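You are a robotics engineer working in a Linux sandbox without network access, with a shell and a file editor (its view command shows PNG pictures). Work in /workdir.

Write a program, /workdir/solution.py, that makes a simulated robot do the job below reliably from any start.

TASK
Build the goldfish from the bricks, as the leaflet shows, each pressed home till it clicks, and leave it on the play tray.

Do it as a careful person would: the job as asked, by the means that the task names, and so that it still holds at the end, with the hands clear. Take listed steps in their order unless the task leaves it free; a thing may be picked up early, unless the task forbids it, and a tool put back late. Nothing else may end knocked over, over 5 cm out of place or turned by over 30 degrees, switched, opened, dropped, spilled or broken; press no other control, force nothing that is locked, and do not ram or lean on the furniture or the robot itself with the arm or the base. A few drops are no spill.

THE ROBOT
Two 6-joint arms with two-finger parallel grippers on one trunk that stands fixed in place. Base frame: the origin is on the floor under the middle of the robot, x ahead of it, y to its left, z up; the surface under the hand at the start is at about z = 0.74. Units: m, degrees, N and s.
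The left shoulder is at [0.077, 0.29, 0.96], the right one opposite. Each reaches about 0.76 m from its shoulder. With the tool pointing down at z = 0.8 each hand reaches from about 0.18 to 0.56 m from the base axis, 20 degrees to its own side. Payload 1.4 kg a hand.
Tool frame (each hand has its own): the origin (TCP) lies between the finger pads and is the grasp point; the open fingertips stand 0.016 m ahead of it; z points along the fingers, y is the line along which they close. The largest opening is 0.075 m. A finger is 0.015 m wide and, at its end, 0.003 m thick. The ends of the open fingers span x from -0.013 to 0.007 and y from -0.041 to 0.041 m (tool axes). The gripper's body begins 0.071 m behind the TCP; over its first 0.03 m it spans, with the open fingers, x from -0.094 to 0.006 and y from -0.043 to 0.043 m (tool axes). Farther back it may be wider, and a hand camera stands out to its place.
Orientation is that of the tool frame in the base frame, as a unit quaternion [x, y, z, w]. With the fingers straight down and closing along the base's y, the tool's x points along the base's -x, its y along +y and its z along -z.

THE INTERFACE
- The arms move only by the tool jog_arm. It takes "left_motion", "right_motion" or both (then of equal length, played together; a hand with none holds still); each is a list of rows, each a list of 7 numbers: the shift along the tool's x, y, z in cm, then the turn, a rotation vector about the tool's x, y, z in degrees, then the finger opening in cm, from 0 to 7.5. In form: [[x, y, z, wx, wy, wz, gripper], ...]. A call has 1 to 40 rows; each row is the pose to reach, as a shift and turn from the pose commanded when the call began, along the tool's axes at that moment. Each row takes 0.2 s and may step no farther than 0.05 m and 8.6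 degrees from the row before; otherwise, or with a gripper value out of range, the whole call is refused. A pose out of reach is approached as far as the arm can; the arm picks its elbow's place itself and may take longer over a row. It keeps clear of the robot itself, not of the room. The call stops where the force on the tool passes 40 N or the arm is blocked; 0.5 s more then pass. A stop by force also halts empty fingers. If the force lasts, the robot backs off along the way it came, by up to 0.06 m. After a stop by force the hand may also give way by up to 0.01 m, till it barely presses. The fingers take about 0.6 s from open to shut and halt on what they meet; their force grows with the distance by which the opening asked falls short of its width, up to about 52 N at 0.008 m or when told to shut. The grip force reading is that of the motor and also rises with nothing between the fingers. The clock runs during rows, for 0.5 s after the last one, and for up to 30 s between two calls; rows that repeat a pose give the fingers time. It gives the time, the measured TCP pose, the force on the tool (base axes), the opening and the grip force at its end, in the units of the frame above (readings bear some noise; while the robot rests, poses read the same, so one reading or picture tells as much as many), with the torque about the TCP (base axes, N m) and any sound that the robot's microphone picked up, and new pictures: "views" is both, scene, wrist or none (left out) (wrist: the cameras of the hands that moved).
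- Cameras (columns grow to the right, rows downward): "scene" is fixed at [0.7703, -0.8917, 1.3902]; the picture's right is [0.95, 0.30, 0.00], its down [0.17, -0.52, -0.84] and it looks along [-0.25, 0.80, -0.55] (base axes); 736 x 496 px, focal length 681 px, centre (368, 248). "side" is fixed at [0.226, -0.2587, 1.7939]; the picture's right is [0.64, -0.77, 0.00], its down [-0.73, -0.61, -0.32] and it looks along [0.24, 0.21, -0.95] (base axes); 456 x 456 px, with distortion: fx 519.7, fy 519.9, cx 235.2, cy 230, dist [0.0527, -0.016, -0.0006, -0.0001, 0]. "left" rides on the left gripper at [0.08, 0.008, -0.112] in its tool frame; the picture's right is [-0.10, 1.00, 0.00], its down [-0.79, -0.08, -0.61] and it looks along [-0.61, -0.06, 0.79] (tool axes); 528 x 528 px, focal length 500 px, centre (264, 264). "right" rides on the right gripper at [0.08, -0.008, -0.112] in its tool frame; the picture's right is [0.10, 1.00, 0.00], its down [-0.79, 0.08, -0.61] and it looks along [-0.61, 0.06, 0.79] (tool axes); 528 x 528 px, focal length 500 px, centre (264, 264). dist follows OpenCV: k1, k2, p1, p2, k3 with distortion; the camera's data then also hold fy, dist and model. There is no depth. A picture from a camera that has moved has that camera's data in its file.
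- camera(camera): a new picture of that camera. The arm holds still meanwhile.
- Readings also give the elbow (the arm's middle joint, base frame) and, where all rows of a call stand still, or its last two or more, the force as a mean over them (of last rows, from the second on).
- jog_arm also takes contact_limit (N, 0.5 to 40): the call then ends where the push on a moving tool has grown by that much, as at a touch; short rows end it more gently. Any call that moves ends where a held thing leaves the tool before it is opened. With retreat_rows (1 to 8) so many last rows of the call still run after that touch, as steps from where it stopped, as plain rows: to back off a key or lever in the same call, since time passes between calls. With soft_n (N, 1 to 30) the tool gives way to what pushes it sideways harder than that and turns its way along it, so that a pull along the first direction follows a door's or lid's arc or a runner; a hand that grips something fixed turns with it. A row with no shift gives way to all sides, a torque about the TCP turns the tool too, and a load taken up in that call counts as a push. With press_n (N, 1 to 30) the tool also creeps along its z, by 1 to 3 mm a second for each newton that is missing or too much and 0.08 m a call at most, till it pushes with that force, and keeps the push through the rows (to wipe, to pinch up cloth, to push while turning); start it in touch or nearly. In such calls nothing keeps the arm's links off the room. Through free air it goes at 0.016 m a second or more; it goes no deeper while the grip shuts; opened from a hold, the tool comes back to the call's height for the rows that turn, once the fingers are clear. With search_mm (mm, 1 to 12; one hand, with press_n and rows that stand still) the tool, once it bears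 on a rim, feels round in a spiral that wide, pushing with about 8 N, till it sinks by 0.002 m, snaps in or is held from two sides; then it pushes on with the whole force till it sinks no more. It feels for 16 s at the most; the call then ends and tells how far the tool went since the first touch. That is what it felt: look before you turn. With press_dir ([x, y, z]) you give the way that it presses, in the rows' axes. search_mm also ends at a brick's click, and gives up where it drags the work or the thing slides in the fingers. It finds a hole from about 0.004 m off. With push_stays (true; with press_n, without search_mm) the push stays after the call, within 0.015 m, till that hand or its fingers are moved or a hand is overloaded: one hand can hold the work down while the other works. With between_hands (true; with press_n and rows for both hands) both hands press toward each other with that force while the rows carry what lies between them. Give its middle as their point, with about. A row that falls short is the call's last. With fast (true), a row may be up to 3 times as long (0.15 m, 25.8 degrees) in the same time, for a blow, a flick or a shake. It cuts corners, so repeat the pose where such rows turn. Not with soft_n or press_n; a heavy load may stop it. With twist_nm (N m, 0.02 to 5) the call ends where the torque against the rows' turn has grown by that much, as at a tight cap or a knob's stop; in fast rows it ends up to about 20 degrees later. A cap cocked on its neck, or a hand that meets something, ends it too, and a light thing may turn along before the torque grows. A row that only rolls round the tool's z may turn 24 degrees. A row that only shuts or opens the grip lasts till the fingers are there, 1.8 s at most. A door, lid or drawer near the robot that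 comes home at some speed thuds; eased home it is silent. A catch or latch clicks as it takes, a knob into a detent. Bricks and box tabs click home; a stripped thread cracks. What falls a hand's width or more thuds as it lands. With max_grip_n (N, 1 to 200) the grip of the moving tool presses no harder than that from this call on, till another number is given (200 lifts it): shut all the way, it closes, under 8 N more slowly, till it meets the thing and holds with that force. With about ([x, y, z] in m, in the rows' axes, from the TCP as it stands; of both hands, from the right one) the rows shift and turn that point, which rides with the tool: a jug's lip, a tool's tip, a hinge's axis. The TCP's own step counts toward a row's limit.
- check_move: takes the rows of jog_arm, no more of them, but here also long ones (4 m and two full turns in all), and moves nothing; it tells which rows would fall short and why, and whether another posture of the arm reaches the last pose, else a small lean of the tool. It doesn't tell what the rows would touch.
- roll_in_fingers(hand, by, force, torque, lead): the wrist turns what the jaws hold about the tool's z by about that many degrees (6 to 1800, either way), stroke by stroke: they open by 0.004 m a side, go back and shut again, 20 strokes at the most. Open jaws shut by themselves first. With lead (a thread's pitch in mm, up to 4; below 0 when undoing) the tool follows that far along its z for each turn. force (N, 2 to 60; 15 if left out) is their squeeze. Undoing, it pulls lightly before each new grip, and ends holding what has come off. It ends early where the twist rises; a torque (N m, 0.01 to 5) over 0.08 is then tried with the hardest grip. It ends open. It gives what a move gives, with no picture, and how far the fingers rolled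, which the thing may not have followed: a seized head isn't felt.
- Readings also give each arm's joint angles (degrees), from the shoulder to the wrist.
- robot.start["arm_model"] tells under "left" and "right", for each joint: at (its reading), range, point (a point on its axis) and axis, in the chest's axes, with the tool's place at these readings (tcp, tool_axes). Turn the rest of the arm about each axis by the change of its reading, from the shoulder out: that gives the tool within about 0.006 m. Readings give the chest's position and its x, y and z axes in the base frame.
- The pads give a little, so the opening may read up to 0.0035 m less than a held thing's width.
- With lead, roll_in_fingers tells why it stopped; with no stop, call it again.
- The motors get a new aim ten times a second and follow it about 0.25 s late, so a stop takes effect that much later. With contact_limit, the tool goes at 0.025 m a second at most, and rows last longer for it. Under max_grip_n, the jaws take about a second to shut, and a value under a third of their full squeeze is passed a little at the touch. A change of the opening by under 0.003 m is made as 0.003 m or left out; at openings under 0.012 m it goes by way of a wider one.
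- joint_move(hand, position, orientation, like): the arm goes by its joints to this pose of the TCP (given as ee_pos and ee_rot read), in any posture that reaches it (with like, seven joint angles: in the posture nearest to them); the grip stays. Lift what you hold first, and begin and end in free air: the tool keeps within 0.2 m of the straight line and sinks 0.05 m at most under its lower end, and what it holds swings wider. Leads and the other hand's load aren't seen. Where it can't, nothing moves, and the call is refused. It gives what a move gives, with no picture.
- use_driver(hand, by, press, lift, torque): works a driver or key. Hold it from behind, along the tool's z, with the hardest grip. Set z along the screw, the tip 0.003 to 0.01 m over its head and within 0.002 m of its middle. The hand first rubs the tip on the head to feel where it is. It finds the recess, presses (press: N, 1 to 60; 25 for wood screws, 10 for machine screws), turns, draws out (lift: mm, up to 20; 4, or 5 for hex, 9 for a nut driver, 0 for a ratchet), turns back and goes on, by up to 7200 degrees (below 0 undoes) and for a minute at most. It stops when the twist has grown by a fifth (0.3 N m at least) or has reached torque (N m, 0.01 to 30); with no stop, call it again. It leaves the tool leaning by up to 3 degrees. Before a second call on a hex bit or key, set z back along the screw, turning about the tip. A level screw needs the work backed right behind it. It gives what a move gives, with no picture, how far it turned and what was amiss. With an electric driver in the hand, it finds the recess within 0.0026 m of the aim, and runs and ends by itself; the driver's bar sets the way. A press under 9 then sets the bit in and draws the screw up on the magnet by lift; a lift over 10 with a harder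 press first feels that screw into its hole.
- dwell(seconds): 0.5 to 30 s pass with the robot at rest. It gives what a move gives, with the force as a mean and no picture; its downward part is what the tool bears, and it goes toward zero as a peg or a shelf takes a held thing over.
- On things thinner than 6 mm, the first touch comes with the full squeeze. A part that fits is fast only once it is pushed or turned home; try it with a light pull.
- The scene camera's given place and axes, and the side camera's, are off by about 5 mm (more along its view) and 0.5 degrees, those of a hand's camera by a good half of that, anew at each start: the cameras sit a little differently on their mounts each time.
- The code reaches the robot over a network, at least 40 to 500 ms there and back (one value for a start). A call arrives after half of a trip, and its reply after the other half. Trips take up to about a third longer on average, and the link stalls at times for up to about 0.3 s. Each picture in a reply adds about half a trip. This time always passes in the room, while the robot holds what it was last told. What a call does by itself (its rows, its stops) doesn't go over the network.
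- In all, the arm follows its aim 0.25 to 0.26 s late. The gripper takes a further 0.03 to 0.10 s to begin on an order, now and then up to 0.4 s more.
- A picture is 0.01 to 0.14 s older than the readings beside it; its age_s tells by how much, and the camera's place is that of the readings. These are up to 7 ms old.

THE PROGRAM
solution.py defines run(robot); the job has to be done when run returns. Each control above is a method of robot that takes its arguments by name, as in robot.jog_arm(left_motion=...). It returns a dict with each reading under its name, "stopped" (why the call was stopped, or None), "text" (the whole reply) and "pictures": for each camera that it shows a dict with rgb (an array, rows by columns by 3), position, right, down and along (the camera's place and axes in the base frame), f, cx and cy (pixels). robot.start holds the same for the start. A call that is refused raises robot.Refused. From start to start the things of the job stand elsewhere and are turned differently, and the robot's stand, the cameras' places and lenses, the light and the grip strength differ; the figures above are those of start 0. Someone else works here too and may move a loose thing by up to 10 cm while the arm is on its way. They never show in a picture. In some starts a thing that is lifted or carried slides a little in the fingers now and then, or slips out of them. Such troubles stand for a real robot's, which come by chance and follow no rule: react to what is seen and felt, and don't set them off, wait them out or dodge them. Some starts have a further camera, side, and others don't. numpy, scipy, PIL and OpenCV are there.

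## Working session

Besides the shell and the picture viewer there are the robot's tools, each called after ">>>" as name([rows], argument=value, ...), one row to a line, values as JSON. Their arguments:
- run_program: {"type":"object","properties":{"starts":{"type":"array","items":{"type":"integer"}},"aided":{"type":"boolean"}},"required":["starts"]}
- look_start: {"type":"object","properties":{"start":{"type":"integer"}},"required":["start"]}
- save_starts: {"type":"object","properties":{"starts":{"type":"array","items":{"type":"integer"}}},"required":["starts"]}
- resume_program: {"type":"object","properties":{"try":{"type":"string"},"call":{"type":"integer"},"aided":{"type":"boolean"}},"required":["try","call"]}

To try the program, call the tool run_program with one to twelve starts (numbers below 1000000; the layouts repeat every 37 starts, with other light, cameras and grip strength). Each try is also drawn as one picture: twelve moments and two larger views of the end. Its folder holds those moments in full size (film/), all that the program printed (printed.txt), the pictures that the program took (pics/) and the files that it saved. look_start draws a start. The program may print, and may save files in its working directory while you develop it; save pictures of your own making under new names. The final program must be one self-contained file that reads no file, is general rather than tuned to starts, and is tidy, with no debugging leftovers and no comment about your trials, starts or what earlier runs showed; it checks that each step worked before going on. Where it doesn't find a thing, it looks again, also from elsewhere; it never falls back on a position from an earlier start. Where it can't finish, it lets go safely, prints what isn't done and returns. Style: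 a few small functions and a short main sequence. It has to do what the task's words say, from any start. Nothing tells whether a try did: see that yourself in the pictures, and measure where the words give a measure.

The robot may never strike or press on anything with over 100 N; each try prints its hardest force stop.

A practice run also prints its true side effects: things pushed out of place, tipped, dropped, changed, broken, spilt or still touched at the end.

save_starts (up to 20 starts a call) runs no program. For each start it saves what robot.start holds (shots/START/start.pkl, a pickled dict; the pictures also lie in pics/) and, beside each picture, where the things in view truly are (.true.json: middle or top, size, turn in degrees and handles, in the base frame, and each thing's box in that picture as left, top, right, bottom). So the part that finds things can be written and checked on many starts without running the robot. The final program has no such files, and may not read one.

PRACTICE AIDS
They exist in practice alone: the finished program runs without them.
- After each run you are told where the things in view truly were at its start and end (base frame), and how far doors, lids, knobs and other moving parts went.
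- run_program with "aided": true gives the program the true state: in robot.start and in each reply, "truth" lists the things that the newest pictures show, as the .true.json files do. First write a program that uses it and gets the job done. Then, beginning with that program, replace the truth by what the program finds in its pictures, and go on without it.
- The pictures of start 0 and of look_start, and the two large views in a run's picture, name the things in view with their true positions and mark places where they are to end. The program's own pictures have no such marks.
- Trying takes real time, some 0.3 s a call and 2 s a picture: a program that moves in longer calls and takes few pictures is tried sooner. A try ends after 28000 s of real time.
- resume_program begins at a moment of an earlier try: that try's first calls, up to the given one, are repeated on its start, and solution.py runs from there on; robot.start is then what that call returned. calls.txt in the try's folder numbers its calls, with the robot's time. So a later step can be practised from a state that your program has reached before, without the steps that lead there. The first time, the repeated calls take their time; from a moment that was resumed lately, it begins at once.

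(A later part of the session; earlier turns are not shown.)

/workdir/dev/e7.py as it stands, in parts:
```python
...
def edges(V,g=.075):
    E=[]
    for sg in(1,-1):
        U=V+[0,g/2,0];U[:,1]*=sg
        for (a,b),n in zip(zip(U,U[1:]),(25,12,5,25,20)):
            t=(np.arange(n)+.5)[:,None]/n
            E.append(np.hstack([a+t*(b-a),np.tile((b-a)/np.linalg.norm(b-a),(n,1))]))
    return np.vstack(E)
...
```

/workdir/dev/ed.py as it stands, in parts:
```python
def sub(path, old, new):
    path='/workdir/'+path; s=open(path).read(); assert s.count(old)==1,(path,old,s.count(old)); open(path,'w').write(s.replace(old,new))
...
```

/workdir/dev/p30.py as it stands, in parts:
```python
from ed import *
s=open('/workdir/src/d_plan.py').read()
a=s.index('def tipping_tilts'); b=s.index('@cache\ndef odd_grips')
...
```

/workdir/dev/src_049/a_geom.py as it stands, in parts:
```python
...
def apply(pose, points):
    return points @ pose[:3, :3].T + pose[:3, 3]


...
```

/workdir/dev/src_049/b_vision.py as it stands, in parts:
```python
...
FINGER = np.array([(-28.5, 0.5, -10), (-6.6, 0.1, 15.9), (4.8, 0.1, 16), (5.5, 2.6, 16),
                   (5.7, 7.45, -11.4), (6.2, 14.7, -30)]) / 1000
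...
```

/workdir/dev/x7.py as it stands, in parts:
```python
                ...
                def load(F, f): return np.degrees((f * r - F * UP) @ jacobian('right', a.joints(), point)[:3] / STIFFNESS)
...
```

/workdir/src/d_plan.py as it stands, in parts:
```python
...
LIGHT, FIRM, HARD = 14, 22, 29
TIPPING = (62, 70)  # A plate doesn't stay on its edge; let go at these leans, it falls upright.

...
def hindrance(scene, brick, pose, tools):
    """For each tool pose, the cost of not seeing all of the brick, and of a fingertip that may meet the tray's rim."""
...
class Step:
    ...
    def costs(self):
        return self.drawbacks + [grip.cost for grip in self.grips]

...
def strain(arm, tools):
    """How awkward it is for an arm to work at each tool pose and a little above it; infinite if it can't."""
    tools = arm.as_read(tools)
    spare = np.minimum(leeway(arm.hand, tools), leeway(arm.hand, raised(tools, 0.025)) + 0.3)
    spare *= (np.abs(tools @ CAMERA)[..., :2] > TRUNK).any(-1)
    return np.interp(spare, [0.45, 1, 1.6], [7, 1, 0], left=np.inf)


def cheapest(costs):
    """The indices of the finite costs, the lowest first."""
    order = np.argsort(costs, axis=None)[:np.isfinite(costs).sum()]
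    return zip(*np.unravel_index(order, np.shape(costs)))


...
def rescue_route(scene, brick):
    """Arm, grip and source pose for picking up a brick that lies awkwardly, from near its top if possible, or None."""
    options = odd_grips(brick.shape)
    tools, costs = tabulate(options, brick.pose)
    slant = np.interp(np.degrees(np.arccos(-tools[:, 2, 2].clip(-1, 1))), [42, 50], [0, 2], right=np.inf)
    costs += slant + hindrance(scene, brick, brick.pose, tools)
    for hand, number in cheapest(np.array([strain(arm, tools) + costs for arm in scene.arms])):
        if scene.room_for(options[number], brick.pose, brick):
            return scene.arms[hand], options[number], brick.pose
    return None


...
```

```bash
cd /workdir/dev && cat > p31.py <<'E'
from ed import *
sub('src/d_plan.py','''    costs += slant + hindrance(scene, brick, brick.pose, tools)
    for hand, number in cheapest(np.array([strain(arm, tools) + costs for arm in scene.arms])):
''','''    costs += slant + hindrance(scene, brick, brick.pose, tools)
    tips = tools[:, 2, 3] + (tools[:, 2, :3] @ FINGER.T).min(1)
    costs[tips < apply(brick.pose, brick.shape.edges[:, :3])[:, 2].min() - 0.001] = np.inf
    for hand, number in cheapest(np.array([strain(arm, tools) + costs for arm in scene.arms])):
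''')
sub('src/d_plan.py','TIPPING = (62, 70)','TIPPING = (65, 70)')
E
python p31.py; cd .. && ./build.sh && cat dev/e110.py && cd dev && time python e110.py | tail -40
```

```text
"""plans for turning an overturned plate"""
from common import *
from solution import *
import solution as S
rng=np.random.default_rng(0); out=[]
for run in ('044_start742','044_start744','044_start758','044_start776'):
    R=load_run(run); n=[n for n in R[1] if n[1]=='step'][8]; j=[m for m in R[1] if m[1]=='view' and m[0]>n[0]][0][0]
    v,sc,a=replay(R,j)
    for k in (8,3,2)*4:
        s=LEAFLET[k][0]; b=Brick(s,np.eye(4)); P,_=sc.free_places(b,range(0,360,10)); b.pose=P[rng.integers(len(P))]@frame(turn('x',180),(0,0,s.height+STUD_HEIGHT))
        r=rescue_route(sc,b)
        if not r: out.append((k,None)); continue
        arm,g,_=r; t=arm.as_read(raised(b.pose@g.pose,.03)); h=arm.hand
        arm.reply={f'{h}_ee_rot':Rotation.from_matrix(t[:3,:3]).as_quat(),f'{h}_ee_pos':t[:3,3],f'{h}_grip_width':g.width}; arm.load=Brick(s,inv(g.pose))
        try: p=parking_place(sc,arm); out.append((k,g.tilt,round(lean_of(p)),round(1e3*(apply(p,s.corners)[:,2].min()-TRAY_TOP))))
        except Trouble: out.append((k,g.tilt,'no room'))
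        arm.load=None
print(sorted(out,key=str))
[(2, -135, 65, 54), (2, -135, 65, 54), (2, -135, 65, 54), (2, -135, 65, 54), (2, -135, 65, 54), (2, -135, 65, 54), (2, 145, 65, 75), (2, 145, 65, 75), (2, 145, 65, 75), (2, 145, 65, 75), (2, 145, 65, 75), (2, 145, 65, 75), (2, 145, 65, 75), (2, 145, 65, 75), (2, 145, 65, 75), (2, 145, 65, 75), (3, -135, 65, 39), (3, -135, 65, 39), (3, -135, 65, 39), (3, -135, 65, 39), (3, -135, 65, 54), (3, -135, 65, 54), (3, -135, 65, 54), (3, -135, 65, 54), (3, -143, 65, 53), (3, -143, 65, 67), (3, 145, 65, 60), (3, 145, 65, 60), (3, 145, 65, 75), (3, 145, 65, 75), (3, None), (3, None), (8, -135, 65, 46), (8, -135, 65, 46), (8, -135, 65, 46), (8, -135, 65, 46), (8, -135, 65, 46), (8, -135, 65, 46), (8, -135, 65, 54), (8, -135, 65, 54), (8, -135, 65, 54), (8, -135, 65, 54), (8, -135, 65, 54), (8, -143, 65, 60), (8, 145, 65, 68), (8, 145, 65, 68), (8, 145, 65, 75), (8, 145, 65, 75)]
real	0m8.810s
user	0m8.938s
sys	0m0.060s
```

```bash
cd /workdir && python dev/lint.py | grep -v "unused local"; awk 'length>120{print FILENAME": "FNR}' solution.py; cat dev/e101.py | head -50
```

```text
unused attrs {'__init__'}
unknown attrs {'jog_arm', 'joint_move', 'camera', 'reduceat', 'Refused', 'default_rng', 'uniform', 'start'}
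"""true places of the bricks in the model, averaged over many poses"""
from common import *
from solution import *
from scipy.optimize import least_squares
import pickle
NAMES=['green round brick','light blue two-by-three brick','green round plate','white two-by-four building plate','orange two-by-four brick','orange two-by-three brick','yellow two-by-four building plate','orange two-by-four building plate','orange two-by-three building plate','orange two-by-two sloped brick','orange two-by-two brick','red two-by-two sloped brick','white one-by-two brick','black round brick','black round brick','red two-by-three sloped brick','orange two-by-two sloped brick']
NAMES=['blue base plate']+NAMES
NOM=np.array([apply(p,s.middle) for s,p in alone(BASE)+LEAFLET])
def kabsch(a,b):
    r=Rotation.align_vectors(b-b.mean(0),a-a.mean(0))[0].as_matrix(); return frame(r,b.mean(0)-r@a.mean(0))
def solve(path):
    obs=[]
    for T in pickle.load(open(path,'rb')):
        T=[t for t in T if t['name'] in NAMES and 'centre' in t]
        u=[(NAMES.index(t['name']),t['centre']) for t in T if NAMES.count(t['name'])==1]
        if len(u)<6: continue
        P=kabsch(NOM[[i for i,_ in u]],np.array([c for _,c in u])); W=apply(P,NOM)
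        o={}
        for t in T:
            d=norm(W-t['centre'],axis=1); i=d.argmin()
            if d[i]<.004: o[i]=np.array(t['centre'])
        obs.append(o)
    est=NOM.copy()
    for _ in range(8):
        S=[[] for _ in NOM]
        for o in obs:
            k=list(o); P=kabsch(est[k],np.array([o[i] for i in k]))
            for i in k: S[i].append(apply(inv(P),o[i]))
        est=np.array([np.mean(s,0) if s else n for s,n in zip(S,NOM)])
    return (est-NOM)*1000,[len(s) for s in S]
R=[solve(p) for p in sys.argv[1:]]
for i,n in enumerate(NAMES):
    print(f'{i:2d} {n[:32]:32s}',' | '.join(' '.join(f'{x:5.2f}' for x in (r[0][i]-r[0][0]*(0,0,1)))+f' n{r[1][i]:3d}' for r in R))
```

>>> run_program(starts=[816,818,822,824,829,831,833,836,839,842,845,849])

```text
start 816: the program ran to its end; ended at 1250 s after 424 calls; force stops 0; side effects: none; picture: runs/055_start816/film.png
truly, at the start (base frame, m): play tray top [0.501, -0.027, 0.744], turned 94.0 degrees; blue base plate middle [0.567, -0.02, 0.749], turned -84.0 degrees; light blue two-by-three brick middle [0.417, -0.054, 0.756], turned 94.0 degrees; green round brick middle [0.588, 0.119, 0.756], turned 96.0 degrees; white two-by-four building plate middle [0.558, -0.285, 0.749], turned 98.0 degrees; green round plate middle [0.526, 0.118, 0.749], turned -84.0 degrees; orange two-by-four brick middle [0.498, -0.291, 0.756], turned -84.0 degrees; orange two-by-three brick middle [0.46, 0.181, 0.756], turned -83.0 degrees; yellow two-by-four building plate middle [0.521, 0.197, 0.749], turned -85.0 degrees; orange two-by-three building plate middle [0.422, -0.131, 0.749], turned 94.0 degrees; orange two-by-four building plate middle [0.436, -0.293, 0.749], turned 95.0 degrees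; orange two-by-two brick middle [0.582, 0.185, 0.756], turned 92.0 degrees; orange two-by-two sloped brick middle [0.467, 0.115, 0.756], turned 93.0 degrees; red two-by-two sloped brick middle [0.55, -0.209, 0.756], turned -88.0 degrees; white one-by-two brick middle [0.63, -0.299, 0.756], turned 91.0 degrees; black round brick middle [0.626, -0.242, 0.756], turned -83.0 degrees
truly, at the end (base frame, m): play tray top [0.501, -0.026, 0.744], turned 94.0 degrees; blue base plate middle [0.491, -0.025, 0.749], turned -86.0 degrees; light blue two-by-three brick middle [0.492, -0.033, 0.762], turned 94.0 degrees; green round brick middle [0.488, 0.023, 0.762], turned 94.0 degrees; white two-by-four building plate middle [0.491, -0.025, 0.775], turned -86.0 degrees; green round plate middle [0.488, 0.023, 0.775], turned 4.0 degrees; orange two-by-four brick middle [0.489, 0.007, 0.788], turned -86.0 degrees; orange two-by-three brick middle [0.493, -0.049, 0.788], turned -86.0 degrees; yellow two-by-four building plate middle [0.491, -0.025, 0.801], turned -176.0 degrees; orange two-by-three building plate middle [0.494, -0.065, 0.8], turned 94.0 degrees; orange two-by-four building plate middle [0.488, 0.023, 0.801], turned -86.0 degrees; orange two-by-two brick middle [0.491, -0.025, 0.813], turned 4.0 degrees; orange two-by-two sloped brick middle [0.489, 0.007, 0.813], turned 94.0 degrees; red two-by-two sloped brick middle [0.487, 0.039, 0.814], turned -86.0 degrees; white one-by-two brick middle [0.493, -0.049, 0.813], turned -176.0 degrees; black round brick middle [0.486, -0.066, 0.813], turned -128.0 degrees
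Setback: the orange 2x4 plate isn't where it was
The goldfish is built.

start 818: the program ran to its end; ended at 1217 s after 464 calls; force stops 0; side effects: none; picture: runs/055_start818/film.png
truly, at the start (base frame, m): play tray top [0.516, -0.01, 0.744], turned -89.0 degrees; blue base plate middle [0.449, -0.012, 0.749], turned 92.0 degrees; light blue two-by-three brick middle [0.602, 0.012, 0.756], turned -90.0 degrees; green round brick middle [0.42, -0.15, 0.756], turned -88.0 degrees; white two-by-four building plate middle [0.476, 0.252, 0.749], turned -86.0 degrees; green round plate middle [0.482, -0.153, 0.749], turned 92.0 degrees; orange two-by-four brick middle [0.536, 0.254, 0.756], turned 92.0 degrees; orange two-by-three brick middle [0.543, -0.22, 0.756], turned 94.0 degrees; yellow two-by-four building plate middle [0.481, -0.232, 0.749], turned 91.0 degrees; orange two-by-three building plate middle [0.601, 0.089, 0.749], turned -90.0 degrees; orange two-by-four building plate middle [0.599, 0.251, 0.749], turned -89.0 degrees; orange two-by-two brick middle [0.421, -0.216, 0.756], turned -92.0 degrees; orange two-by-two sloped brick middle [0.54, -0.153, 0.756], turned -91.0 degrees; red two-by-two sloped brick middle [0.479, 0.175, 0.756], turned 88.0 degrees; white one-by-two brick middle [0.406, 0.27, 0.756], turned -92.0 degrees; black round brick middle [0.406, 0.213, 0.756], turned 93.0 degrees
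truly, at the end (base frame, m): play tray top [0.517, -0.01, 0.744], turned -89.0 degrees; blue base plate middle [0.444, -0.01, 0.749], turned 91.0 degrees; light blue two-by-three brick middle [0.444, -0.002, 0.762], turned -89.0 degrees; green round brick middle [0.444, -0.058, 0.762], turned -89.0 degrees; white two-by-four building plate middle [0.444, -0.01, 0.775], turned -89.0 degrees; green round plate middle [0.444, -0.058, 0.775], turned 1.0 degrees; orange two-by-four brick middle [0.444, -0.042, 0.788], turned -89.0 degrees; orange two-by-three brick middle [0.444, 0.014, 0.788], turned 91.0 degrees; yellow two-by-four building plate middle [0.444, -0.01, 0.801], turned -179.0 degrees; orange two-by-three building plate middle [0.443, 0.031, 0.8], turned 91.0 degrees; orange two-by-four building plate middle [0.444, -0.058, 0.801], turned -89.0 degrees; orange two-by-two brick middle [0.444, -0.01, 0.814], turned -89.0 degrees; orange two-by-two sloped brick middle [0.444, -0.042, 0.813], turned -89.0 degrees; red two-by-two sloped brick middle [0.445, -0.074, 0.813], turned 91.0 degrees; white one-by-two brick middle [0.444, 0.015, 0.813], turned -180.0 degrees; black round brick middle [0.436, 0.031, 0.813], turned 117.0 degrees
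Setback: the orange 2x4 plate can't be fetched from where it seems to lie
The goldfish is built.

start 822: the program ran to its end; ended at 926 s after 380 calls; force stops 0; side effects: none; picture: runs/055_start822/film.png
truly, at the start (base frame, m): play tray top [0.486, 0.087, 0.744], turned -83.0 degrees; blue base plate middle [0.42, 0.077, 0.749], turned 99.0 degrees; light blue two-by-three brick middle [0.568, 0.119, 0.756], turned -83.0 degrees; green round brick middle [0.407, -0.063, 0.756], turned -81.0 degrees; white two-by-four building plate middle [0.415, 0.343, 0.749], turned -79.0 degrees; green round plate middle [0.468, -0.058, 0.749], turned 99.0 degrees; orange two-by-four brick middle [0.475, 0.352, 0.756], turned 99.0 degrees; orange two-by-three brick middle [0.538, -0.118, 0.756], turned 100.0 degrees; yellow two-by-four building plate middle [0.477, -0.137, 0.749], turned 98.0 degrees; orange two-by-three building plate middle [0.559, 0.196, 0.749], turned -83.0 degrees; orange two-by-four building plate middle [0.537, 0.357, 0.749], turned -82.0 degrees; orange two-by-two brick middle [0.416, -0.129, 0.756], turned -85.0 degrees; orange two-by-two sloped brick middle [0.526, -0.052, 0.756], turned -84.0 degrees; red two-by-two sloped brick middle [0.427, 0.266, 0.756], turned 95.0 degrees; white one-by-two brick middle [0.343, 0.353, 0.756], turned -86.0 degrees; black round brick middle [0.35, 0.296, 0.756], turned 100.0 degrees
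truly, at the end (base frame, m): play tray top [0.486, 0.087, 0.744], turned -83.0 degrees; blue base plate middle [0.413, 0.082, 0.749], turned 94.0 degrees; light blue two-by-three brick middle [0.414, 0.074, 0.762], turned -86.0 degrees; green round brick middle [0.41, 0.13, 0.762], turned 4.0 degrees; white two-by-four building plate middle [0.413, 0.082, 0.775], turned 94.0 degrees; green round plate middle [0.41, 0.13, 0.775], turned -176.0 degrees; orange two-by-four brick middle [0.411, 0.114, 0.788], turned 94.0 degrees; orange two-by-three brick middle [0.415, 0.058, 0.788], turned 94.0 degrees; yellow two-by-four building plate middle [0.413, 0.082, 0.801], turned -176.0 degrees; orange two-by-three building plate middle [0.416, 0.042, 0.8], turned -86.0 degrees; orange two-by-four building plate middle [0.41, 0.13, 0.801], turned 94.0 degrees; orange two-by-two brick middle [0.413, 0.082, 0.813], turned -86.0 degrees; orange two-by-two sloped brick middle [0.415, 0.049, 0.833], turned -87.0 degrees; red two-by-two sloped brick middle [0.409, 0.146, 0.814], turned -86.0 degrees; white one-by-two brick middle [0.415, 0.058, 0.813], turned -176.0 degrees; black round brick middle [0.424, 0.042, 0.813], turned 110.0 degrees
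The goldfish is built.

start 824: the program ran to its end; ended at 1560 s after 513 calls; force stops 0; side effects: none; picture: runs/055_start824/film.png
truly, at the start (base frame, m): play tray top [0.482, 0.106, 0.744], turned 104.0 degrees; blue base plate middle [0.546, 0.123, 0.749], turned -75.0 degrees; light blue two-by-three brick middle [0.403, 0.066, 0.756], turned 103.0 degrees; green round brick middle [0.544, 0.264, 0.756], turned 105.0 degrees; white two-by-four building plate middle [0.58, -0.14, 0.749], turned 107.0 degrees; green round plate middle [0.483, 0.253, 0.749], turned -74.0 degrees; orange two-by-four brick middle [0.522, -0.155, 0.756], turned -75.0 degrees; orange two-by-three brick middle [0.408, 0.304, 0.756], turned -73.0 degrees; yellow two-by-four building plate middle [0.466, 0.331, 0.749], turned -76.0 degrees; orange two-by-three building plate middle [0.421, -0.01, 0.749], turned 103.0 degrees; orange two-by-four building plate middle [0.461, -0.167, 0.749], turned 104.0 degrees; orange two-by-two brick middle [0.528, 0.328, 0.756], turned 101.0 degrees; orange two-by-two sloped brick middle [0.426, 0.24, 0.756], turned 102.0 degrees; red two-by-two sloped brick middle [0.56, -0.065, 0.756], turned -79.0 degrees; white one-by-two brick middle [0.653, -0.142, 0.756], turned 101.0 degrees; black round brick middle [0.64, -0.086, 0.756], turned -74.0 degrees
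truly, at the end (base frame, m): play tray top [0.482, 0.106, 0.744], turned 104.0 degrees; blue base plate middle [0.506, 0.128, 0.749], turned -104.0 degrees; light blue two-by-three brick middle [0.508, 0.136, 0.762], turned 76.0 degrees; green round brick middle [0.494, 0.082, 0.762], turned 76.0 degrees; white two-by-four building plate middle [0.506, 0.128, 0.775], turned -104.0 degrees; green round plate middle [0.494, 0.082, 0.775], turned -14.0 degrees; orange two-by-four brick middle [0.498, 0.097, 0.788], turned -104.0 degrees; orange two-by-three brick middle [0.512, 0.152, 0.788], turned 76.0 degrees; yellow two-by-four building plate middle [0.506, 0.128, 0.801], turned -14.0 degrees; orange two-by-three building plate middle [0.516, 0.167, 0.8], turned -104.0 degrees; orange two-by-four building plate middle [0.494, 0.082, 0.8], turned -104.0 degrees; orange two-by-two brick middle [0.506, 0.128, 0.813], turned 76.0 degrees; orange two-by-two sloped brick middle [0.498, 0.097, 0.813], turned -104.0 degrees; red two-by-two sloped brick middle [0.49, 0.066, 0.813], turned 76.0 degrees; white one-by-two brick middle [0.512, 0.152, 0.813], turned 166.0 degrees; black round brick middle [0.524, 0.165, 0.813], turned 69.0 degrees
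Setback: the red 2x2 sloped brick isn't where it was
Setback: something lies where the white 1x2 brick was to be set down
Setback: the orange 2x2 sloped brick isn't where it was
The goldfish is built.

start 829: the program ran to its end; ended at 1129 s after 467 calls; force stops 0; side effects: none; picture: runs/055_start829/film.png
truly, at the start (base frame, m): play tray top [0.521, -0.021, 0.744], turned -94.0 degrees; blue base plate middle [0.454, -0.018, 0.749], turned 87.0 degrees; light blue two-by-three brick middle [0.608, -0.006, 0.756], turned -95.0 degrees; green round brick middle [0.414, -0.152, 0.756], turned -93.0 degrees; white two-by-four building plate middle [0.502, 0.243, 0.749], turned -91.0 degrees; green round plate middle [0.475, -0.16, 0.749], turned 88.0 degrees; orange two-by-four brick middle [0.563, 0.24, 0.756], turned 87.0 degrees; orange two-by-three brick middle [0.531, -0.232, 0.756], turned 89.0 degrees; yellow two-by-four building plate middle [0.468, -0.239, 0.749], turned 86.0 degrees; orange two-by-three building plate middle [0.614, 0.071, 0.749], turned -95.0 degrees; orange two-by-four building plate middle [0.625, 0.233, 0.749], turned -93.0 degrees; orange two-by-two brick middle [0.41, -0.218, 0.756], turned -97.0 degrees; orange two-by-two sloped brick middle [0.533, -0.165, 0.756], turned -96.0 degrees; red two-by-two sloped brick middle [0.499, 0.166, 0.756], turned 83.0 degrees; white one-by-two brick middle [0.434, 0.268, 0.756], turned -97.0 degrees; black round brick middle [0.429, 0.211, 0.756], turned 88.0 degrees
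truly, at the end (base frame, m): play tray top [0.522, -0.021, 0.744], turned -94.0 degrees; blue base plate middle [0.451, -0.019, 0.749], turned 87.0 degrees; light blue two-by-three brick middle [0.452, -0.011, 0.762], turned 87.0 degrees; green round brick middle [0.449, -0.067, 0.762], turned 177.0 degrees; white two-by-four building plate middle [0.451, -0.019, 0.775], turned -93.0 degrees; green round plate middle [0.449, -0.067, 0.775], turned 87.0 degrees; orange two-by-four brick middle [0.449, -0.051, 0.788], turned 87.0 degrees; orange two-by-three brick middle [0.453, 0.005, 0.788], turned 87.0 degrees; yellow two-by-four building plate middle [0.451, -0.019, 0.801], turned 177.0 degrees; orange two-by-three building plate middle [0.454, 0.021, 0.8], turned -93.0 degrees; orange two-by-four building plate middle [0.449, -0.067, 0.8], turned 87.0 degrees; orange two-by-two brick middle [0.451, -0.019, 0.813], turned -93.0 degrees; orange two-by-two sloped brick middle [0.45, -0.051, 0.813], turned -93.0 degrees; red two-by-two sloped brick middle [0.448, -0.083, 0.813], turned 87.0 degrees; white one-by-two brick middle [0.453, 0.005, 0.813], turned 177.0 degrees; black round brick middle [0.462, 0.021, 0.813], turned -2.0 degrees
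Setback: the fingers didn't get round the brick
Setback: something lies where the red 2x3 sloped brick was to be set down
The goldfish is built.

start 831: the program ran to its end; ended at 2858 s after 1107 calls; force stops 0; side effects: none; picture: runs/055_start831/film.png
truly, at the start (base frame, m): play tray top [0.506, 0.071, 0.744], turned 70.0 degrees; blue base plate middle [0.569, 0.05, 0.749], turned -109.0 degrees; light blue two-by-three brick middle [0.418, 0.081, 0.756], turned 70.0 degrees; green round brick middle [0.645, 0.169, 0.756], turned 72.0 degrees; white two-by-four building plate middle [0.453, -0.188, 0.749], turned 73.0 degrees; green round plate middle [0.587, 0.193, 0.749], turned -108.0 degrees; orange two-by-four brick middle [0.395, -0.169, 0.756], turned -108.0 degrees; orange two-by-three brick middle [0.553, 0.277, 0.756], turned -107.0 degrees; yellow two-by-four building plate middle [0.616, 0.267, 0.749], turned -109.0 degrees; orange two-by-three building plate middle [0.391, 0.007, 0.749], turned 69.0 degrees; orange two-by-four building plate middle [0.337, -0.145, 0.749], turned 71.0 degrees; orange two-by-two brick middle [0.666, 0.231, 0.756], turned 68.0 degrees; orange two-by-two sloped brick middle [0.533, 0.214, 0.756], turned 69.0 degrees; red two-by-two sloped brick middle [0.476, -0.115, 0.756], turned -112.0 degrees; white one-by-two brick middle [0.512, -0.23, 0.756], turned 67.0 degrees; black round brick middle [0.532, -0.177, 0.756], turned -107.0 degrees
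truly, at the end (base frame, m): play tray top [0.506, 0.072, 0.744], turned 70.0 degrees; blue base plate middle [0.502, 0.049, 0.749], turned -98.0 degrees; light blue two-by-three brick middle [0.501, 0.041, 0.762], turned 82.0 degrees; green round brick middle [0.509, 0.096, 0.762], turned 172.0 degrees; white two-by-four building plate middle [0.502, 0.049, 0.775], turned 82.0 degrees; green round plate middle [0.509, 0.096, 0.775], turned -98.0 degrees; orange two-by-four brick middle [0.507, 0.081, 0.788], turned -98.0 degrees; orange two-by-three brick middle [0.499, 0.025, 0.788], turned 82.0 degrees; yellow two-by-four building plate middle [0.502, 0.049, 0.801], turned 172.0 degrees; orange two-by-three building plate middle [0.496, 0.009, 0.801], turned 82.0 degrees; orange two-by-four building plate middle [0.509, 0.096, 0.801], turned 82.0 degrees; orange two-by-two brick middle [0.502, 0.049, 0.814], turned 82.0 degrees; orange two-by-two sloped brick middle [0.506, 0.081, 0.813], turned 82.0 degrees; red two-by-two sloped brick middle [0.511, 0.112, 0.813], turned -98.0 degrees; white one-by-two brick middle [0.499, 0.025, 0.814], turned 172.0 degrees; black round brick middle [0.488, 0.011, 0.814], turned 154.0 degrees
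Setback: the black 1x1 round brick didn't go onto its studs
Setback: the black 1x1 round brick didn't go onto its studs
Setback: the fingers didn't get round the brick
All bricks are in place and pressed down; clicks not heard: 2.

start 833: the program ran to its end; ended at 1167 s after 441 calls; force stops 0; side effects: none; picture: runs/055_start833/film.png
truly, at the start (base frame, m): play tray top [0.518, -0.021, 0.744], turned 95.0 degrees; blue base plate middle [0.585, -0.014, 0.749], turned -84.0 degrees; light blue two-by-three brick middle [0.434, -0.048, 0.756], turned 94.0 degrees; green round brick middle [0.605, 0.125, 0.756], turned 96.0 degrees; white two-by-four building plate middle [0.577, -0.279, 0.749], turned 98.0 degrees; green round plate middle [0.543, 0.124, 0.749], turned -84.0 degrees; orange two-by-four brick middle [0.517, -0.285, 0.756], turned -84.0 degrees; orange two-by-three brick middle [0.477, 0.187, 0.756], turned -82.0 degrees; yellow two-by-four building plate middle [0.538, 0.203, 0.749], turned -85.0 degrees; orange two-by-three building plate middle [0.44, -0.126, 0.749], turned 94.0 degrees; orange two-by-four building plate middle [0.454, -0.287, 0.749], turned 95.0 degrees; orange two-by-two brick middle [0.599, 0.191, 0.756], turned 92.0 degrees; orange two-by-two sloped brick middle [0.484, 0.12, 0.756], turned 93.0 degrees; red two-by-two sloped brick middle [0.568, -0.203, 0.756], turned -88.0 degrees; white one-by-two brick middle [0.648, -0.293, 0.756], turned 92.0 degrees; black round brick middle [0.644, -0.236, 0.756], turned -83.0 degrees
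truly, at the end (base frame, m): play tray top [0.519, -0.021, 0.744], turned 95.0 degrees; blue base plate middle [0.515, -0.08, 0.749], turned -83.0 degrees; light blue two-by-three brick middle [0.516, -0.088, 0.762], turned 97.0 degrees; green round brick middle [0.509, -0.032, 0.762], turned 97.0 degrees; white two-by-four building plate middle [0.515, -0.08, 0.775], turned -83.0 degrees; green round plate middle [0.509, -0.032, 0.775], turned 7.0 degrees; orange two-by-four brick middle [0.511, -0.048, 0.788], turned 97.0 degrees; orange two-by-three brick middle [0.517, -0.104, 0.788], turned 97.0 degrees; yellow two-by-four building plate middle [0.515, -0.08, 0.801], turned 7.0 degrees; orange two-by-three building plate middle [0.519, -0.12, 0.8], turned 97.0 degrees; orange two-by-four building plate middle [0.509, -0.032, 0.801], turned 97.0 degrees; orange two-by-two brick middle [0.515, -0.08, 0.813], turned 97.0 degrees; orange two-by-two sloped brick middle [0.519, -0.112, 0.832], turned -83.0 degrees; red two-by-two sloped brick middle [0.507, -0.016, 0.813], turned -84.0 degrees; white one-by-two brick middle [0.518, -0.104, 0.813], turned -173.0 degrees; black round brick middle [0.511, -0.121, 0.813], turned 141.0 degrees
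Setback: the black 1x1 round brick wasn't gripped squarely
The goldfish is built.

start 836: the program ran to its end; ended at 1507 s after 569 calls; force stops 0; side effects: none; picture: runs/055_start836/film.png
truly, at the start (base frame, m): play tray top [0.484, 0.053, 0.744], turned 108.0 degrees; blue base plate middle [0.547, 0.076, 0.749], turned -71.0 degrees; light blue two-by-three brick middle [0.409, 0.007, 0.756], turned 108.0 degrees; green round brick middle [0.533, 0.216, 0.756], turned 110.0 degrees; white two-by-four building plate middle [0.602, -0.184, 0.749], turned 111.0 degrees; green round plate middle [0.473, 0.2, 0.749], turned -70.0 degrees; orange two-by-four brick middle [0.545, -0.204, 0.756], turned -70.0 degrees; orange two-by-three brick middle [0.394, 0.245, 0.756], turned -69.0 degrees; yellow two-by-four building plate middle [0.45, 0.276, 0.749], turned -71.0 degrees; orange two-by-three building plate middle [0.433, -0.067, 0.749], turned 107.0 degrees; orange two-by-four building plate middle [0.484, -0.221, 0.749], turned 109.0 degrees; orange two-by-two brick middle [0.512, 0.278, 0.756], turned 106.0 degrees; orange two-by-two sloped brick middle [0.417, 0.182, 0.756], turned 107.0 degrees; red two-by-two sloped brick middle [0.575, -0.112, 0.756], turned -74.0 degrees; white one-by-two brick middle [0.674, -0.181, 0.756], turned 105.0 degrees; black round brick middle [0.657, -0.126, 0.756], turned -69.0 degrees
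truly, at the end (base frame, m): play tray top [0.485, 0.053, 0.744], turned 108.0 degrees; blue base plate middle [0.505, 0.076, 0.749], turned -101.0 degrees; light blue two-by-three brick middle [0.506, 0.084, 0.762], turned -101.0 degrees; green round brick middle [0.496, 0.029, 0.762], turned -11.0 degrees; white two-by-four building plate middle [0.505, 0.076, 0.775], turned -101.0 degrees; green round plate middle [0.496, 0.029, 0.775], turned -11.0 degrees; orange two-by-four brick middle [0.499, 0.044, 0.788], turned 79.0 degrees; orange two-by-three brick middle [0.509, 0.1, 0.788], turned 79.0 degrees; yellow two-by-four building plate middle [0.505, 0.076, 0.801], turned -11.0 degrees; orange two-by-three building plate middle [0.512, 0.115, 0.8], turned 79.0 degrees; orange two-by-four building plate middle [0.496, 0.029, 0.801], turned -101.0 degrees; orange two-by-two brick middle [0.505, 0.076, 0.814], turned -101.0 degrees; orange two-by-two sloped brick middle [0.499, 0.045, 0.813], turned -101.0 degrees; red two-by-two sloped brick middle [0.493, 0.013, 0.813], turned 79.0 degrees; white one-by-two brick middle [0.509, 0.1, 0.813], turned -11.0 degrees; black round brick middle [0.52, 0.114, 0.813], turned 58.0 degrees
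Setback: the fingers didn't get round the brick
Setback: the fingers didn't get round the brick
The goldfish is built.

start 839: the program ran to its end; ended at 1477 s after 626 calls; force stops 0; side effects: none; picture: runs/055_start839/film.png
truly, at the start (base frame, m): play tray top [0.526, 0.005, 0.744], turned -90.0 degrees; blue base plate middle [0.459, 0.004, 0.749], turned 91.0 degrees; light blue two-by-three brick middle [0.612, 0.025, 0.756], turned -91.0 degrees; green round brick middle [0.427, -0.133, 0.756], turned -89.0 degrees; white two-by-four building plate middle [0.491, 0.267, 0.749], turned -87.0 degrees; green round plate middle [0.489, -0.137, 0.749], turned 91.0 degrees; orange two-by-four brick middle [0.551, 0.268, 0.756], turned 91.0 degrees; orange two-by-three brick middle [0.549, -0.205, 0.756], turned 93.0 degrees; yellow two-by-four building plate middle [0.486, -0.216, 0.749], turned 90.0 degrees; orange two-by-three building plate middle [0.613, 0.103, 0.749], turned -91.0 degrees; orange two-by-four building plate middle [0.614, 0.265, 0.749], turned -90.0 degrees; orange two-by-two brick middle [0.427, -0.199, 0.756], turned -93.0 degrees; orange two-by-two sloped brick middle [0.547, -0.139, 0.756], turned -92.0 degrees; red two-by-two sloped brick middle [0.492, 0.19, 0.756], turned 87.0 degrees; white one-by-two brick middle [0.421, 0.287, 0.756], turned -93.0 degrees; black round brick middle [0.42, 0.23, 0.756], turned 92.0 degrees
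truly, at the end (base frame, m): play tray top [0.526, 0.005, 0.744], turned -90.0 degrees; blue base plate middle [0.461, 0.002, 0.749], turned 88.0 degrees; light blue two-by-three brick middle [0.462, 0.01, 0.762], turned 88.0 degrees; green round brick middle [0.459, -0.046, 0.762], turned -2.0 degrees; white two-by-four building plate middle [0.461, 0.002, 0.775], turned 88.0 degrees; green round plate middle [0.459, -0.046, 0.775], turned -2.0 degrees; orange two-by-four brick middle [0.46, -0.03, 0.788], turned -92.0 degrees; orange two-by-three brick middle [0.462, 0.026, 0.788], turned 88.0 degrees; yellow two-by-four building plate middle [0.461, 0.002, 0.801], turned 178.0 degrees; orange two-by-three building plate middle [0.463, 0.042, 0.8], turned -93.0 degrees; orange two-by-four building plate middle [0.459, -0.046, 0.801], turned 88.0 degrees; orange two-by-two brick middle [0.461, 0.002, 0.814], turned -92.0 degrees; orange two-by-two sloped brick middle [0.46, -0.03, 0.813], turned -92.0 degrees; red two-by-two sloped brick middle [0.459, -0.062, 0.813], turned 88.0 degrees; white one-by-two brick middle [0.462, 0.026, 0.813], turned 177.0 degrees; black round brick middle [0.455, 0.042, 0.813], turned 96.0 degrees
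The goldfish is built.

start 842: the program ran to its end; ended at 1084 s after 398 calls; force stops 0; side effects: none; picture: runs/055_start842/film.png
truly, at the start (base frame, m): play tray top [0.408, 0.081, 0.744], turned 100.0 degrees; blue base plate middle [0.474, 0.093, 0.749], turned -79.0 degrees; light blue two-by-three brick middle [0.327, 0.046, 0.756], turned 99.0 degrees; green round brick middle [0.482, 0.234, 0.756], turned 101.0 degrees; white two-by-four building plate middle [0.489, -0.172, 0.749], turned 103.0 degrees; green round plate middle [0.42, 0.227, 0.749], turned -79.0 degrees; orange two-by-four brick middle [0.429, -0.183, 0.756], turned -79.0 degrees; orange two-by-three brick middle [0.349, 0.284, 0.756], turned -77.0 degrees; yellow two-by-four building plate middle [0.409, 0.306, 0.749], turned -80.0 degrees; orange two-by-three building plate middle [0.34, -0.03, 0.749], turned 99.0 degrees; orange two-by-four building plate middle [0.367, -0.19, 0.749], turned 100.0 degrees; orange two-by-two brick middle [0.47, 0.299, 0.756], turned 97.0 degrees; orange two-by-two sloped brick middle [0.362, 0.218, 0.756], turned 98.0 degrees; red two-by-two sloped brick middle [0.473, -0.096, 0.756], turned -83.0 degrees; white one-by-two brick middle [0.561, -0.179, 0.756], turned 97.0 degrees; black round brick middle [0.552, -0.123, 0.756], turned -78.0 degrees
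truly, at the end (base frame, m): blue base plate middle [0.418, 0.02, 0.749], turned -80.0 degrees; light blue two-by-three brick middle [0.419, 0.012, 0.762], turned 100.0 degrees; green round brick middle [0.409, 0.067, 0.762], turned -170.0 degrees; white two-by-four building plate middle [0.418, 0.02, 0.775], turned 100.0 degrees; green round plate middle [0.409, 0.067, 0.775], turned 10.0 degrees; orange two-by-four brick middle [0.412, 0.052, 0.788], turned 100.0 degrees; orange two-by-three brick middle [0.422, -0.004, 0.788], turned 100.0 degrees; yellow two-by-four building plate middle [0.418, 0.02, 0.801], turned -170.0 degrees; orange two-by-three building plate middle [0.425, -0.02, 0.8], turned 100.0 degrees; orange two-by-four building plate middle [0.409, 0.067, 0.801], turned 100.0 degrees; orange two-by-two brick middle [0.418, 0.02, 0.813], turned -80.0 degrees; orange two-by-two sloped brick middle [0.412, 0.052, 0.813], turned 100.0 degrees; red two-by-two sloped brick middle [0.406, 0.083, 0.813], turned -80.0 degrees; white one-by-two brick middle [0.422, -0.004, 0.813], turned -170.0 degrees; black round brick middle [0.433, -0.018, 0.813], turned -39.0 degrees; black round brick middle [0.417, -0.021, 0.813], turned 162.0 degrees
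Setback: the white 1x2 brick isn't where it was
The goldfish is built.

start 845: the program ran to its end; ended at 1248 s after 548 calls; force stops 0; side effects: none; picture: runs/055_start845/film.png
truly, at the start (base frame, m): play tray top [0.519, 0.058, 0.744], turned 73.0 degrees; blue base plate middle [0.584, 0.04, 0.749], turned -106.0 degrees; light blue two-by-three brick middle [0.431, 0.063, 0.756], turned 72.0 degrees; green round brick middle [0.654, 0.162, 0.756], turned 74.0 degrees; white two-by-four building plate middle [0.479, -0.204, 0.749], turned 76.0 degrees; green round plate middle [0.595, 0.184, 0.749], turned -105.0 degrees; orange two-by-four brick middle [0.42, -0.187, 0.756], turned -106.0 degrees; orange two-by-three brick middle [0.557, 0.266, 0.756], turned -104.0 degrees; yellow two-by-four building plate middle [0.62, 0.259, 0.749], turned -107.0 degrees; orange two-by-three building plate middle [0.408, -0.011, 0.749], turned 72.0 degrees; orange two-by-four building plate middle [0.361, -0.166, 0.749], turned 74.0 degrees; orange two-by-two brick middle [0.672, 0.226, 0.756], turned 70.0 degrees; orange two-by-two sloped brick middle [0.54, 0.202, 0.756], turned 71.0 degrees; red two-by-two sloped brick middle [0.499, -0.129, 0.756], turned -110.0 degrees; white one-by-two brick middle [0.54, -0.243, 0.756], turned 70.0 degrees; black round brick middle [0.557, -0.188, 0.756], turned -105.0 degrees
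truly, at the end (base frame, m): play tray top [0.52, 0.058, 0.744], turned 73.0 degrees; blue base plate middle [0.513, 0.016, 0.749], turned -127.0 degrees; light blue two-by-three brick middle [0.509, 0.009, 0.762], turned 53.0 degrees; green round brick middle [0.542, 0.054, 0.762], turned -37.0 degrees; white two-by-four building plate middle [0.513, 0.016, 0.775], turned 53.0 degrees; green round plate middle [0.542, 0.054, 0.775], turned -127.0 degrees; orange two-by-four brick middle [0.532, 0.041, 0.788], turned -127.0 degrees; orange two-by-three brick middle [0.499, -0.004, 0.788], turned 53.0 degrees; yellow two-by-four building plate middle [0.513, 0.015, 0.801], turned 143.0 degrees; orange two-by-three building plate middle [0.489, -0.017, 0.8], turned 53.0 degrees; orange two-by-four building plate middle [0.542, 0.054, 0.801], turned 53.0 degrees; orange two-by-two brick middle [0.513, 0.015, 0.813], turned 54.0 degrees; orange two-by-two sloped brick middle [0.532, 0.041, 0.813], turned 53.0 degrees; red two-by-two sloped brick middle [0.552, 0.067, 0.813], turned -126.0 degrees; white one-by-two brick middle [0.499, -0.004, 0.813], turned 143.0 degrees; black round brick middle [0.483, -0.012, 0.813], turned 17.0 degrees
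Setback: the black 1x1 round brick didn't go onto its studs
Setback: the black 1x1 round brick isn't where it was
The goldfish is built.

start 849: the program ran to its end; ended at 961 s after 383 calls; force stops 0; side effects: none; picture: runs/055_start849/film.png
truly, at the start (base frame, m): play tray top [0.545, 0.001, 0.744], turned -92.0 degrees; blue base plate middle [0.478, 0.001, 0.749], turned 90.0 degrees; light blue two-by-three brick middle [0.631, 0.019, 0.756], turned -92.0 degrees; green round brick middle [0.443, -0.136, 0.756], turned -90.0 degrees; white two-by-four building plate middle [0.514, 0.264, 0.749], turned -88.0 degrees; green round plate middle [0.505, -0.141, 0.749], turned 90.0 degrees; orange two-by-four brick middle [0.575, 0.263, 0.756], turned 90.0 degrees; orange two-by-three brick middle [0.564, -0.21, 0.756], turned 91.0 degrees; yellow two-by-four building plate middle [0.501, -0.22, 0.749], turned 89.0 degrees; orange two-by-three building plate middle [0.634, 0.097, 0.749], turned -92.0 degrees; orange two-by-four building plate middle [0.637, 0.259, 0.749], turned -91.0 degrees; orange two-by-two brick middle [0.442, -0.202, 0.756], turned -94.0 degrees; orange two-by-two sloped brick middle [0.564, -0.143, 0.756], turned -93.0 degrees; red two-by-two sloped brick middle [0.515, 0.187, 0.756], turned 86.0 degrees; white one-by-two brick middle [0.445, 0.285, 0.756], turned -94.0 degrees; black round brick middle [0.443, 0.228, 0.756], turned 91.0 degrees
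truly, at the end (base frame, m): play tray top [0.545, 0.001, 0.744], turned -92.0 degrees; blue base plate middle [0.469, 0.001, 0.749], turned 90.0 degrees; light blue two-by-three brick middle [0.469, 0.009, 0.762], turned -90.0 degrees; green round brick middle [0.469, -0.047, 0.762], turned 180.0 degrees; white two-by-four building plate middle [0.469, 0.001, 0.775], turned -90.0 degrees; green round plate middle [0.469, -0.047, 0.775], turned 0.0 degrees; orange two-by-four brick middle [0.469, -0.031, 0.788], turned 90.0 degrees; orange two-by-three brick middle [0.469, 0.025, 0.788], turned 90.0 degrees; yellow two-by-four building plate middle [0.469, 0.001, 0.801], turned 180.0 degrees; orange two-by-three building plate middle [0.469, 0.041, 0.801], turned -90.0 degrees; orange two-by-four building plate middle [0.469, -0.047, 0.801], turned -90.0 degrees; orange two-by-two brick middle [0.469, 0.001, 0.813], turned -90.0 degrees; orange two-by-two sloped brick middle [0.469, -0.031, 0.813], turned -90.0 degrees; red two-by-two sloped brick middle [0.469, -0.063, 0.813], turned 90.0 degrees; white one-by-two brick middle [0.469, 0.025, 0.813], turned 180.0 degrees; black round brick middle [0.477, 0.041, 0.813], turned 1.0 degrees
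The goldfish is built.
```

```bash
cd /workdir && cp solution.py dev/solution_055.py && cp -r src dev/src_055 && ls runs/055_start831 runs/055_start831/film && tail -5 runs/055_start831/calls.txt && cat runs/055_start831/printed.txt
```

```text
runs/055_start831:
calls.txt
film
film.png
pics
printed.txt
solution.py

runs/055_start831/film:
00_0s.png
01_62s.png
02_160s.png
03_257s.png
04_396s.png
05_756s.png
06_939s.png
07_1291s.png
08_1590s.png
09_1958s.png
10_2675s.png
11_2858s.png
1103 2845.8 s jog_arm
1104 2847.9 s jog_arm
1105 2849.4 s jog_arm
1106 2851.3 s jog_arm
1107 2858.2 s jog_arm
Setback: the black 1x1 round brick didn't go onto its studs
Setback: the black 1x1 round brick didn't go onto its studs
Setback: the fingers didn't get round the brick
All bricks are in place and pressed down; clicks not heard: 2.
```

View /workdir/runs/055_start831/film.png

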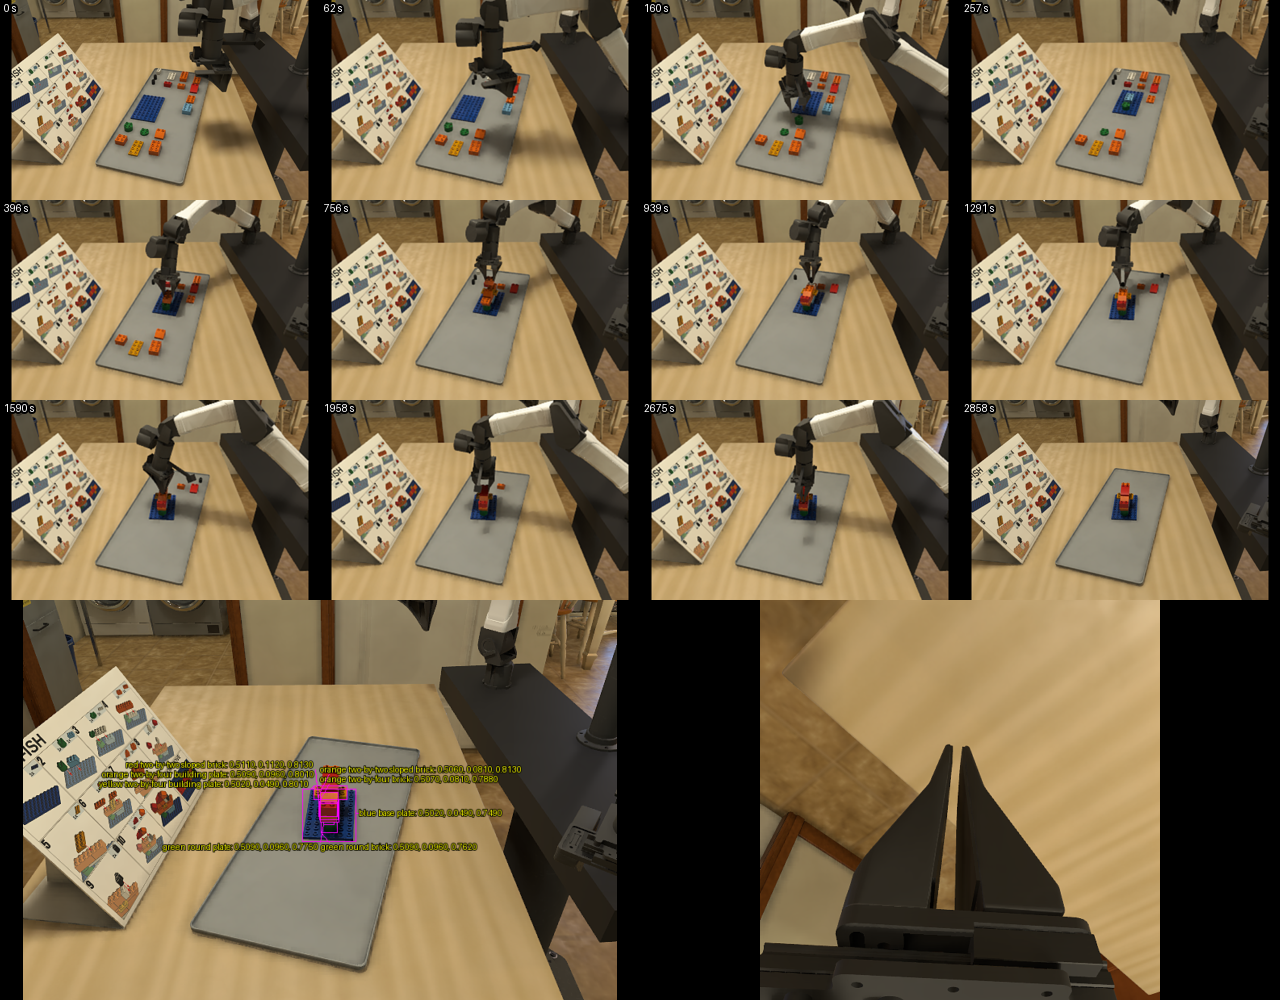

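```bash
cd /workdir && cat dev/gauge.py; ls runs/055_start831/pics | wc -l; cat runs/055_start831/pics/$(ls runs/055_start831/pics | grep json | sed -n 200p); cat > dev/e112.py <<'E'
"""finger gap per picture of a plain run (rough), to find the tamping episodes"""
import sys,glob,cv2,numpy as np,os,json
run=sys.argv[1]
fs=sorted(glob.glob(f'/workdir/runs/{run}/pics/*.json'),key=lambda f:int(os.path.basename(f).split('_')[0]))
last=None
for f in fs:
    j=json.load(open(f)); n=os.path.basename(f)[:-5]
    if 'position' not in j or 'scene' in n: continue
    p=np.array(j['position'])+.14*np.array(j['along'])
    if last is None or np.linalg.norm((p-last)[:2])>.06: print(n,(p*1000).round().astype(int),end='; '); last=p
E
python dev/e112.py 055_start831
```

```text
def _run(robot):
    job = adopt(robot, 17); sc = job.scene; rng = np.random.default_rng(1)
    def wiggle(name, n):
        t, T = arm.tool(), []
        for k in range(n):
            arm.play([arm.joints_for(frame(turn('zxy', rng.uniform(-1, 1, 3) * (8, 5, 5)) @ t[:3, :3], t[:3, 3] + rng.uniform(-1, 1, 3) * 0.006))] * 2, look=True)
            T.append(arm.reply['truth'])
        pickle.dump(T, open(name + '.pkl', 'wb'))
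    wanted = {10, 14, 16}; nominal = np.array([apply(p, s.middle) for s, p in sc.built])
    for c, z, yaw in product((7.2, 2.3, 3), (5.5,), (0, 180)):
        opts = [(strain(a, sc.base @ G.pose) + G.cost, a, G) for G in [Grip(yaw, tilt, ((c - 5) * PITCH, 0, z * PLATE), CLASP, 0) for tilt in TILTS[:6]] for a in job.arms if sc.room_for(G, sc.base)]
        cost, arm, grip = min(opts, key=lambda o: o[0], default=(np.inf, 0, 0))
        if not np.isfinite(cost): continue
        reach_model(job, arm, grip)
        T = {tuple(t['centre']): t['name'] for t in arm.reply['truth'] if 'centre' in t}
        names = list(T.values()); listed = {k for k, ok in ((10, names.count('orange two-by-two sloped brick') > 1), (14, names.count('black round brick') > 1), (16, 'red two-by-three sloped brick' in names)) if ok}
        print(c, yaw, len(T), listed)
        if listed & wanted:
            n0 = arm.clicks; arm.grip(0); t0 = arm.tool(); arm.move(raised(t0, 0.03)); wiggle(f'g{c}_{yaw}', 70); wanted -= listed
            arm.move(raised(t0, 0.02), raised(t0, -0.002)); arm.grip(grip.wide); print('net', arm.clicks - n0)
        arm.move(raised(arm.tool(), 0.07))
        if not wanted - {14}: break
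1830
{"position": [0.5233, 0.1935, 0.9359], "right": [0.9771, -0.2096, 0.0375], "down": [-0.1697, -0.6607, 0.7312], "along": [-0.1284, -0.7207, -0.6812], "f": 499.5, "cx": 264.0, "cy": 264.0, "age_s": 0.025}000_left [346 204 956]; 000_right [ 312 -135  986]; 002_left [213 479 960]; 005_right [ 210 -482  961]; 007_left [512 201 897]; 012_right [438 -30 900]; 014_right [331   1 901]; 015_right [371  51 905]; 017_right [ 394 -219  948]; 021_left [459 211 898]; 024_left [236  -3 895]; 026_left [436  21 895]; 027_left [396 360 895]; 029_left [516 196 896]; 031_left [ 295 -106  895]; 033_left [335  -4 892]; 034_left [457 375 892]; 036_left [372 -51 894]; 038_left [293 127 942]; 039_left [541  63 810]; 046_left [452  35 809]; 047_left [652 169 809]; 055_left [532 138 794]; 067_left [504  59 800]; 079_right [414  99 817]; 085_right [480  20 819]; 088_right [457 -47 885]; 089_right [483  51 851]; 109_left [594 187 807]; 115_left [501  62 801]; 130_right [ 451 -190  814]; 134_right [481  20 826]; 137_right [456 -47 889]; 138_right [487  54 864]; 155_right [ 392 -167  817]; 159_right [492  57 829]; 162_right [469  -9 891]; 163_right [497  55 829]; 194_left [554 275 812]; 199_left [479   3 835]; 212_left [619 265 809]; 218_left [479  20 833]; 220_left [503  85 907]; 221_left [468 -19 878]; 237_right [ 331 -148  810]; 241_right [492  69 849]; 252_right [396  29 812]; 256_right [471   0 849]; 270_left [543 218 811]; 276_left [496  50 845]; 301_left [668 230 815]; 307_left [ 405 -155  805]; 317_right [479  30 875]; 331_right [ 479 -105  814]; 335_right [ 339 -121  803]; 348_left [505  82 857]; 369_right [ 516 -230  820]; 375_right [471   9 877]; 383_right [ 540 -138  818]; 389_right [474 -16 866]; 482_right [386 -57 902]; 483_right [ 307 -172  805]; 487_right [ 529 -181  818]; 493_right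 [498   2 866]; 571_right [385 -57 903]; 572_right [ 325 -127  805]; 583_right [511  11 872]; 675_right [ 324 -124  823]; 688_right [493  23 886]; 713_left [371 -66 811]; 718_left [514  49 867]; 794_left [517 112 889]; 801_left [508  37 910]; 851_left [374 -47 894]; 852_left [503  37 913]; 916_left [513 114 890]; 925_left [506  37 908]; 990_left [513 115 889]; 1001_right [423 -83 817]; 1005_right [494  23 886]; 1088_left [508  92 876]; 1108_left [501  21 908]; 1162_left [508  93 881]; 
```

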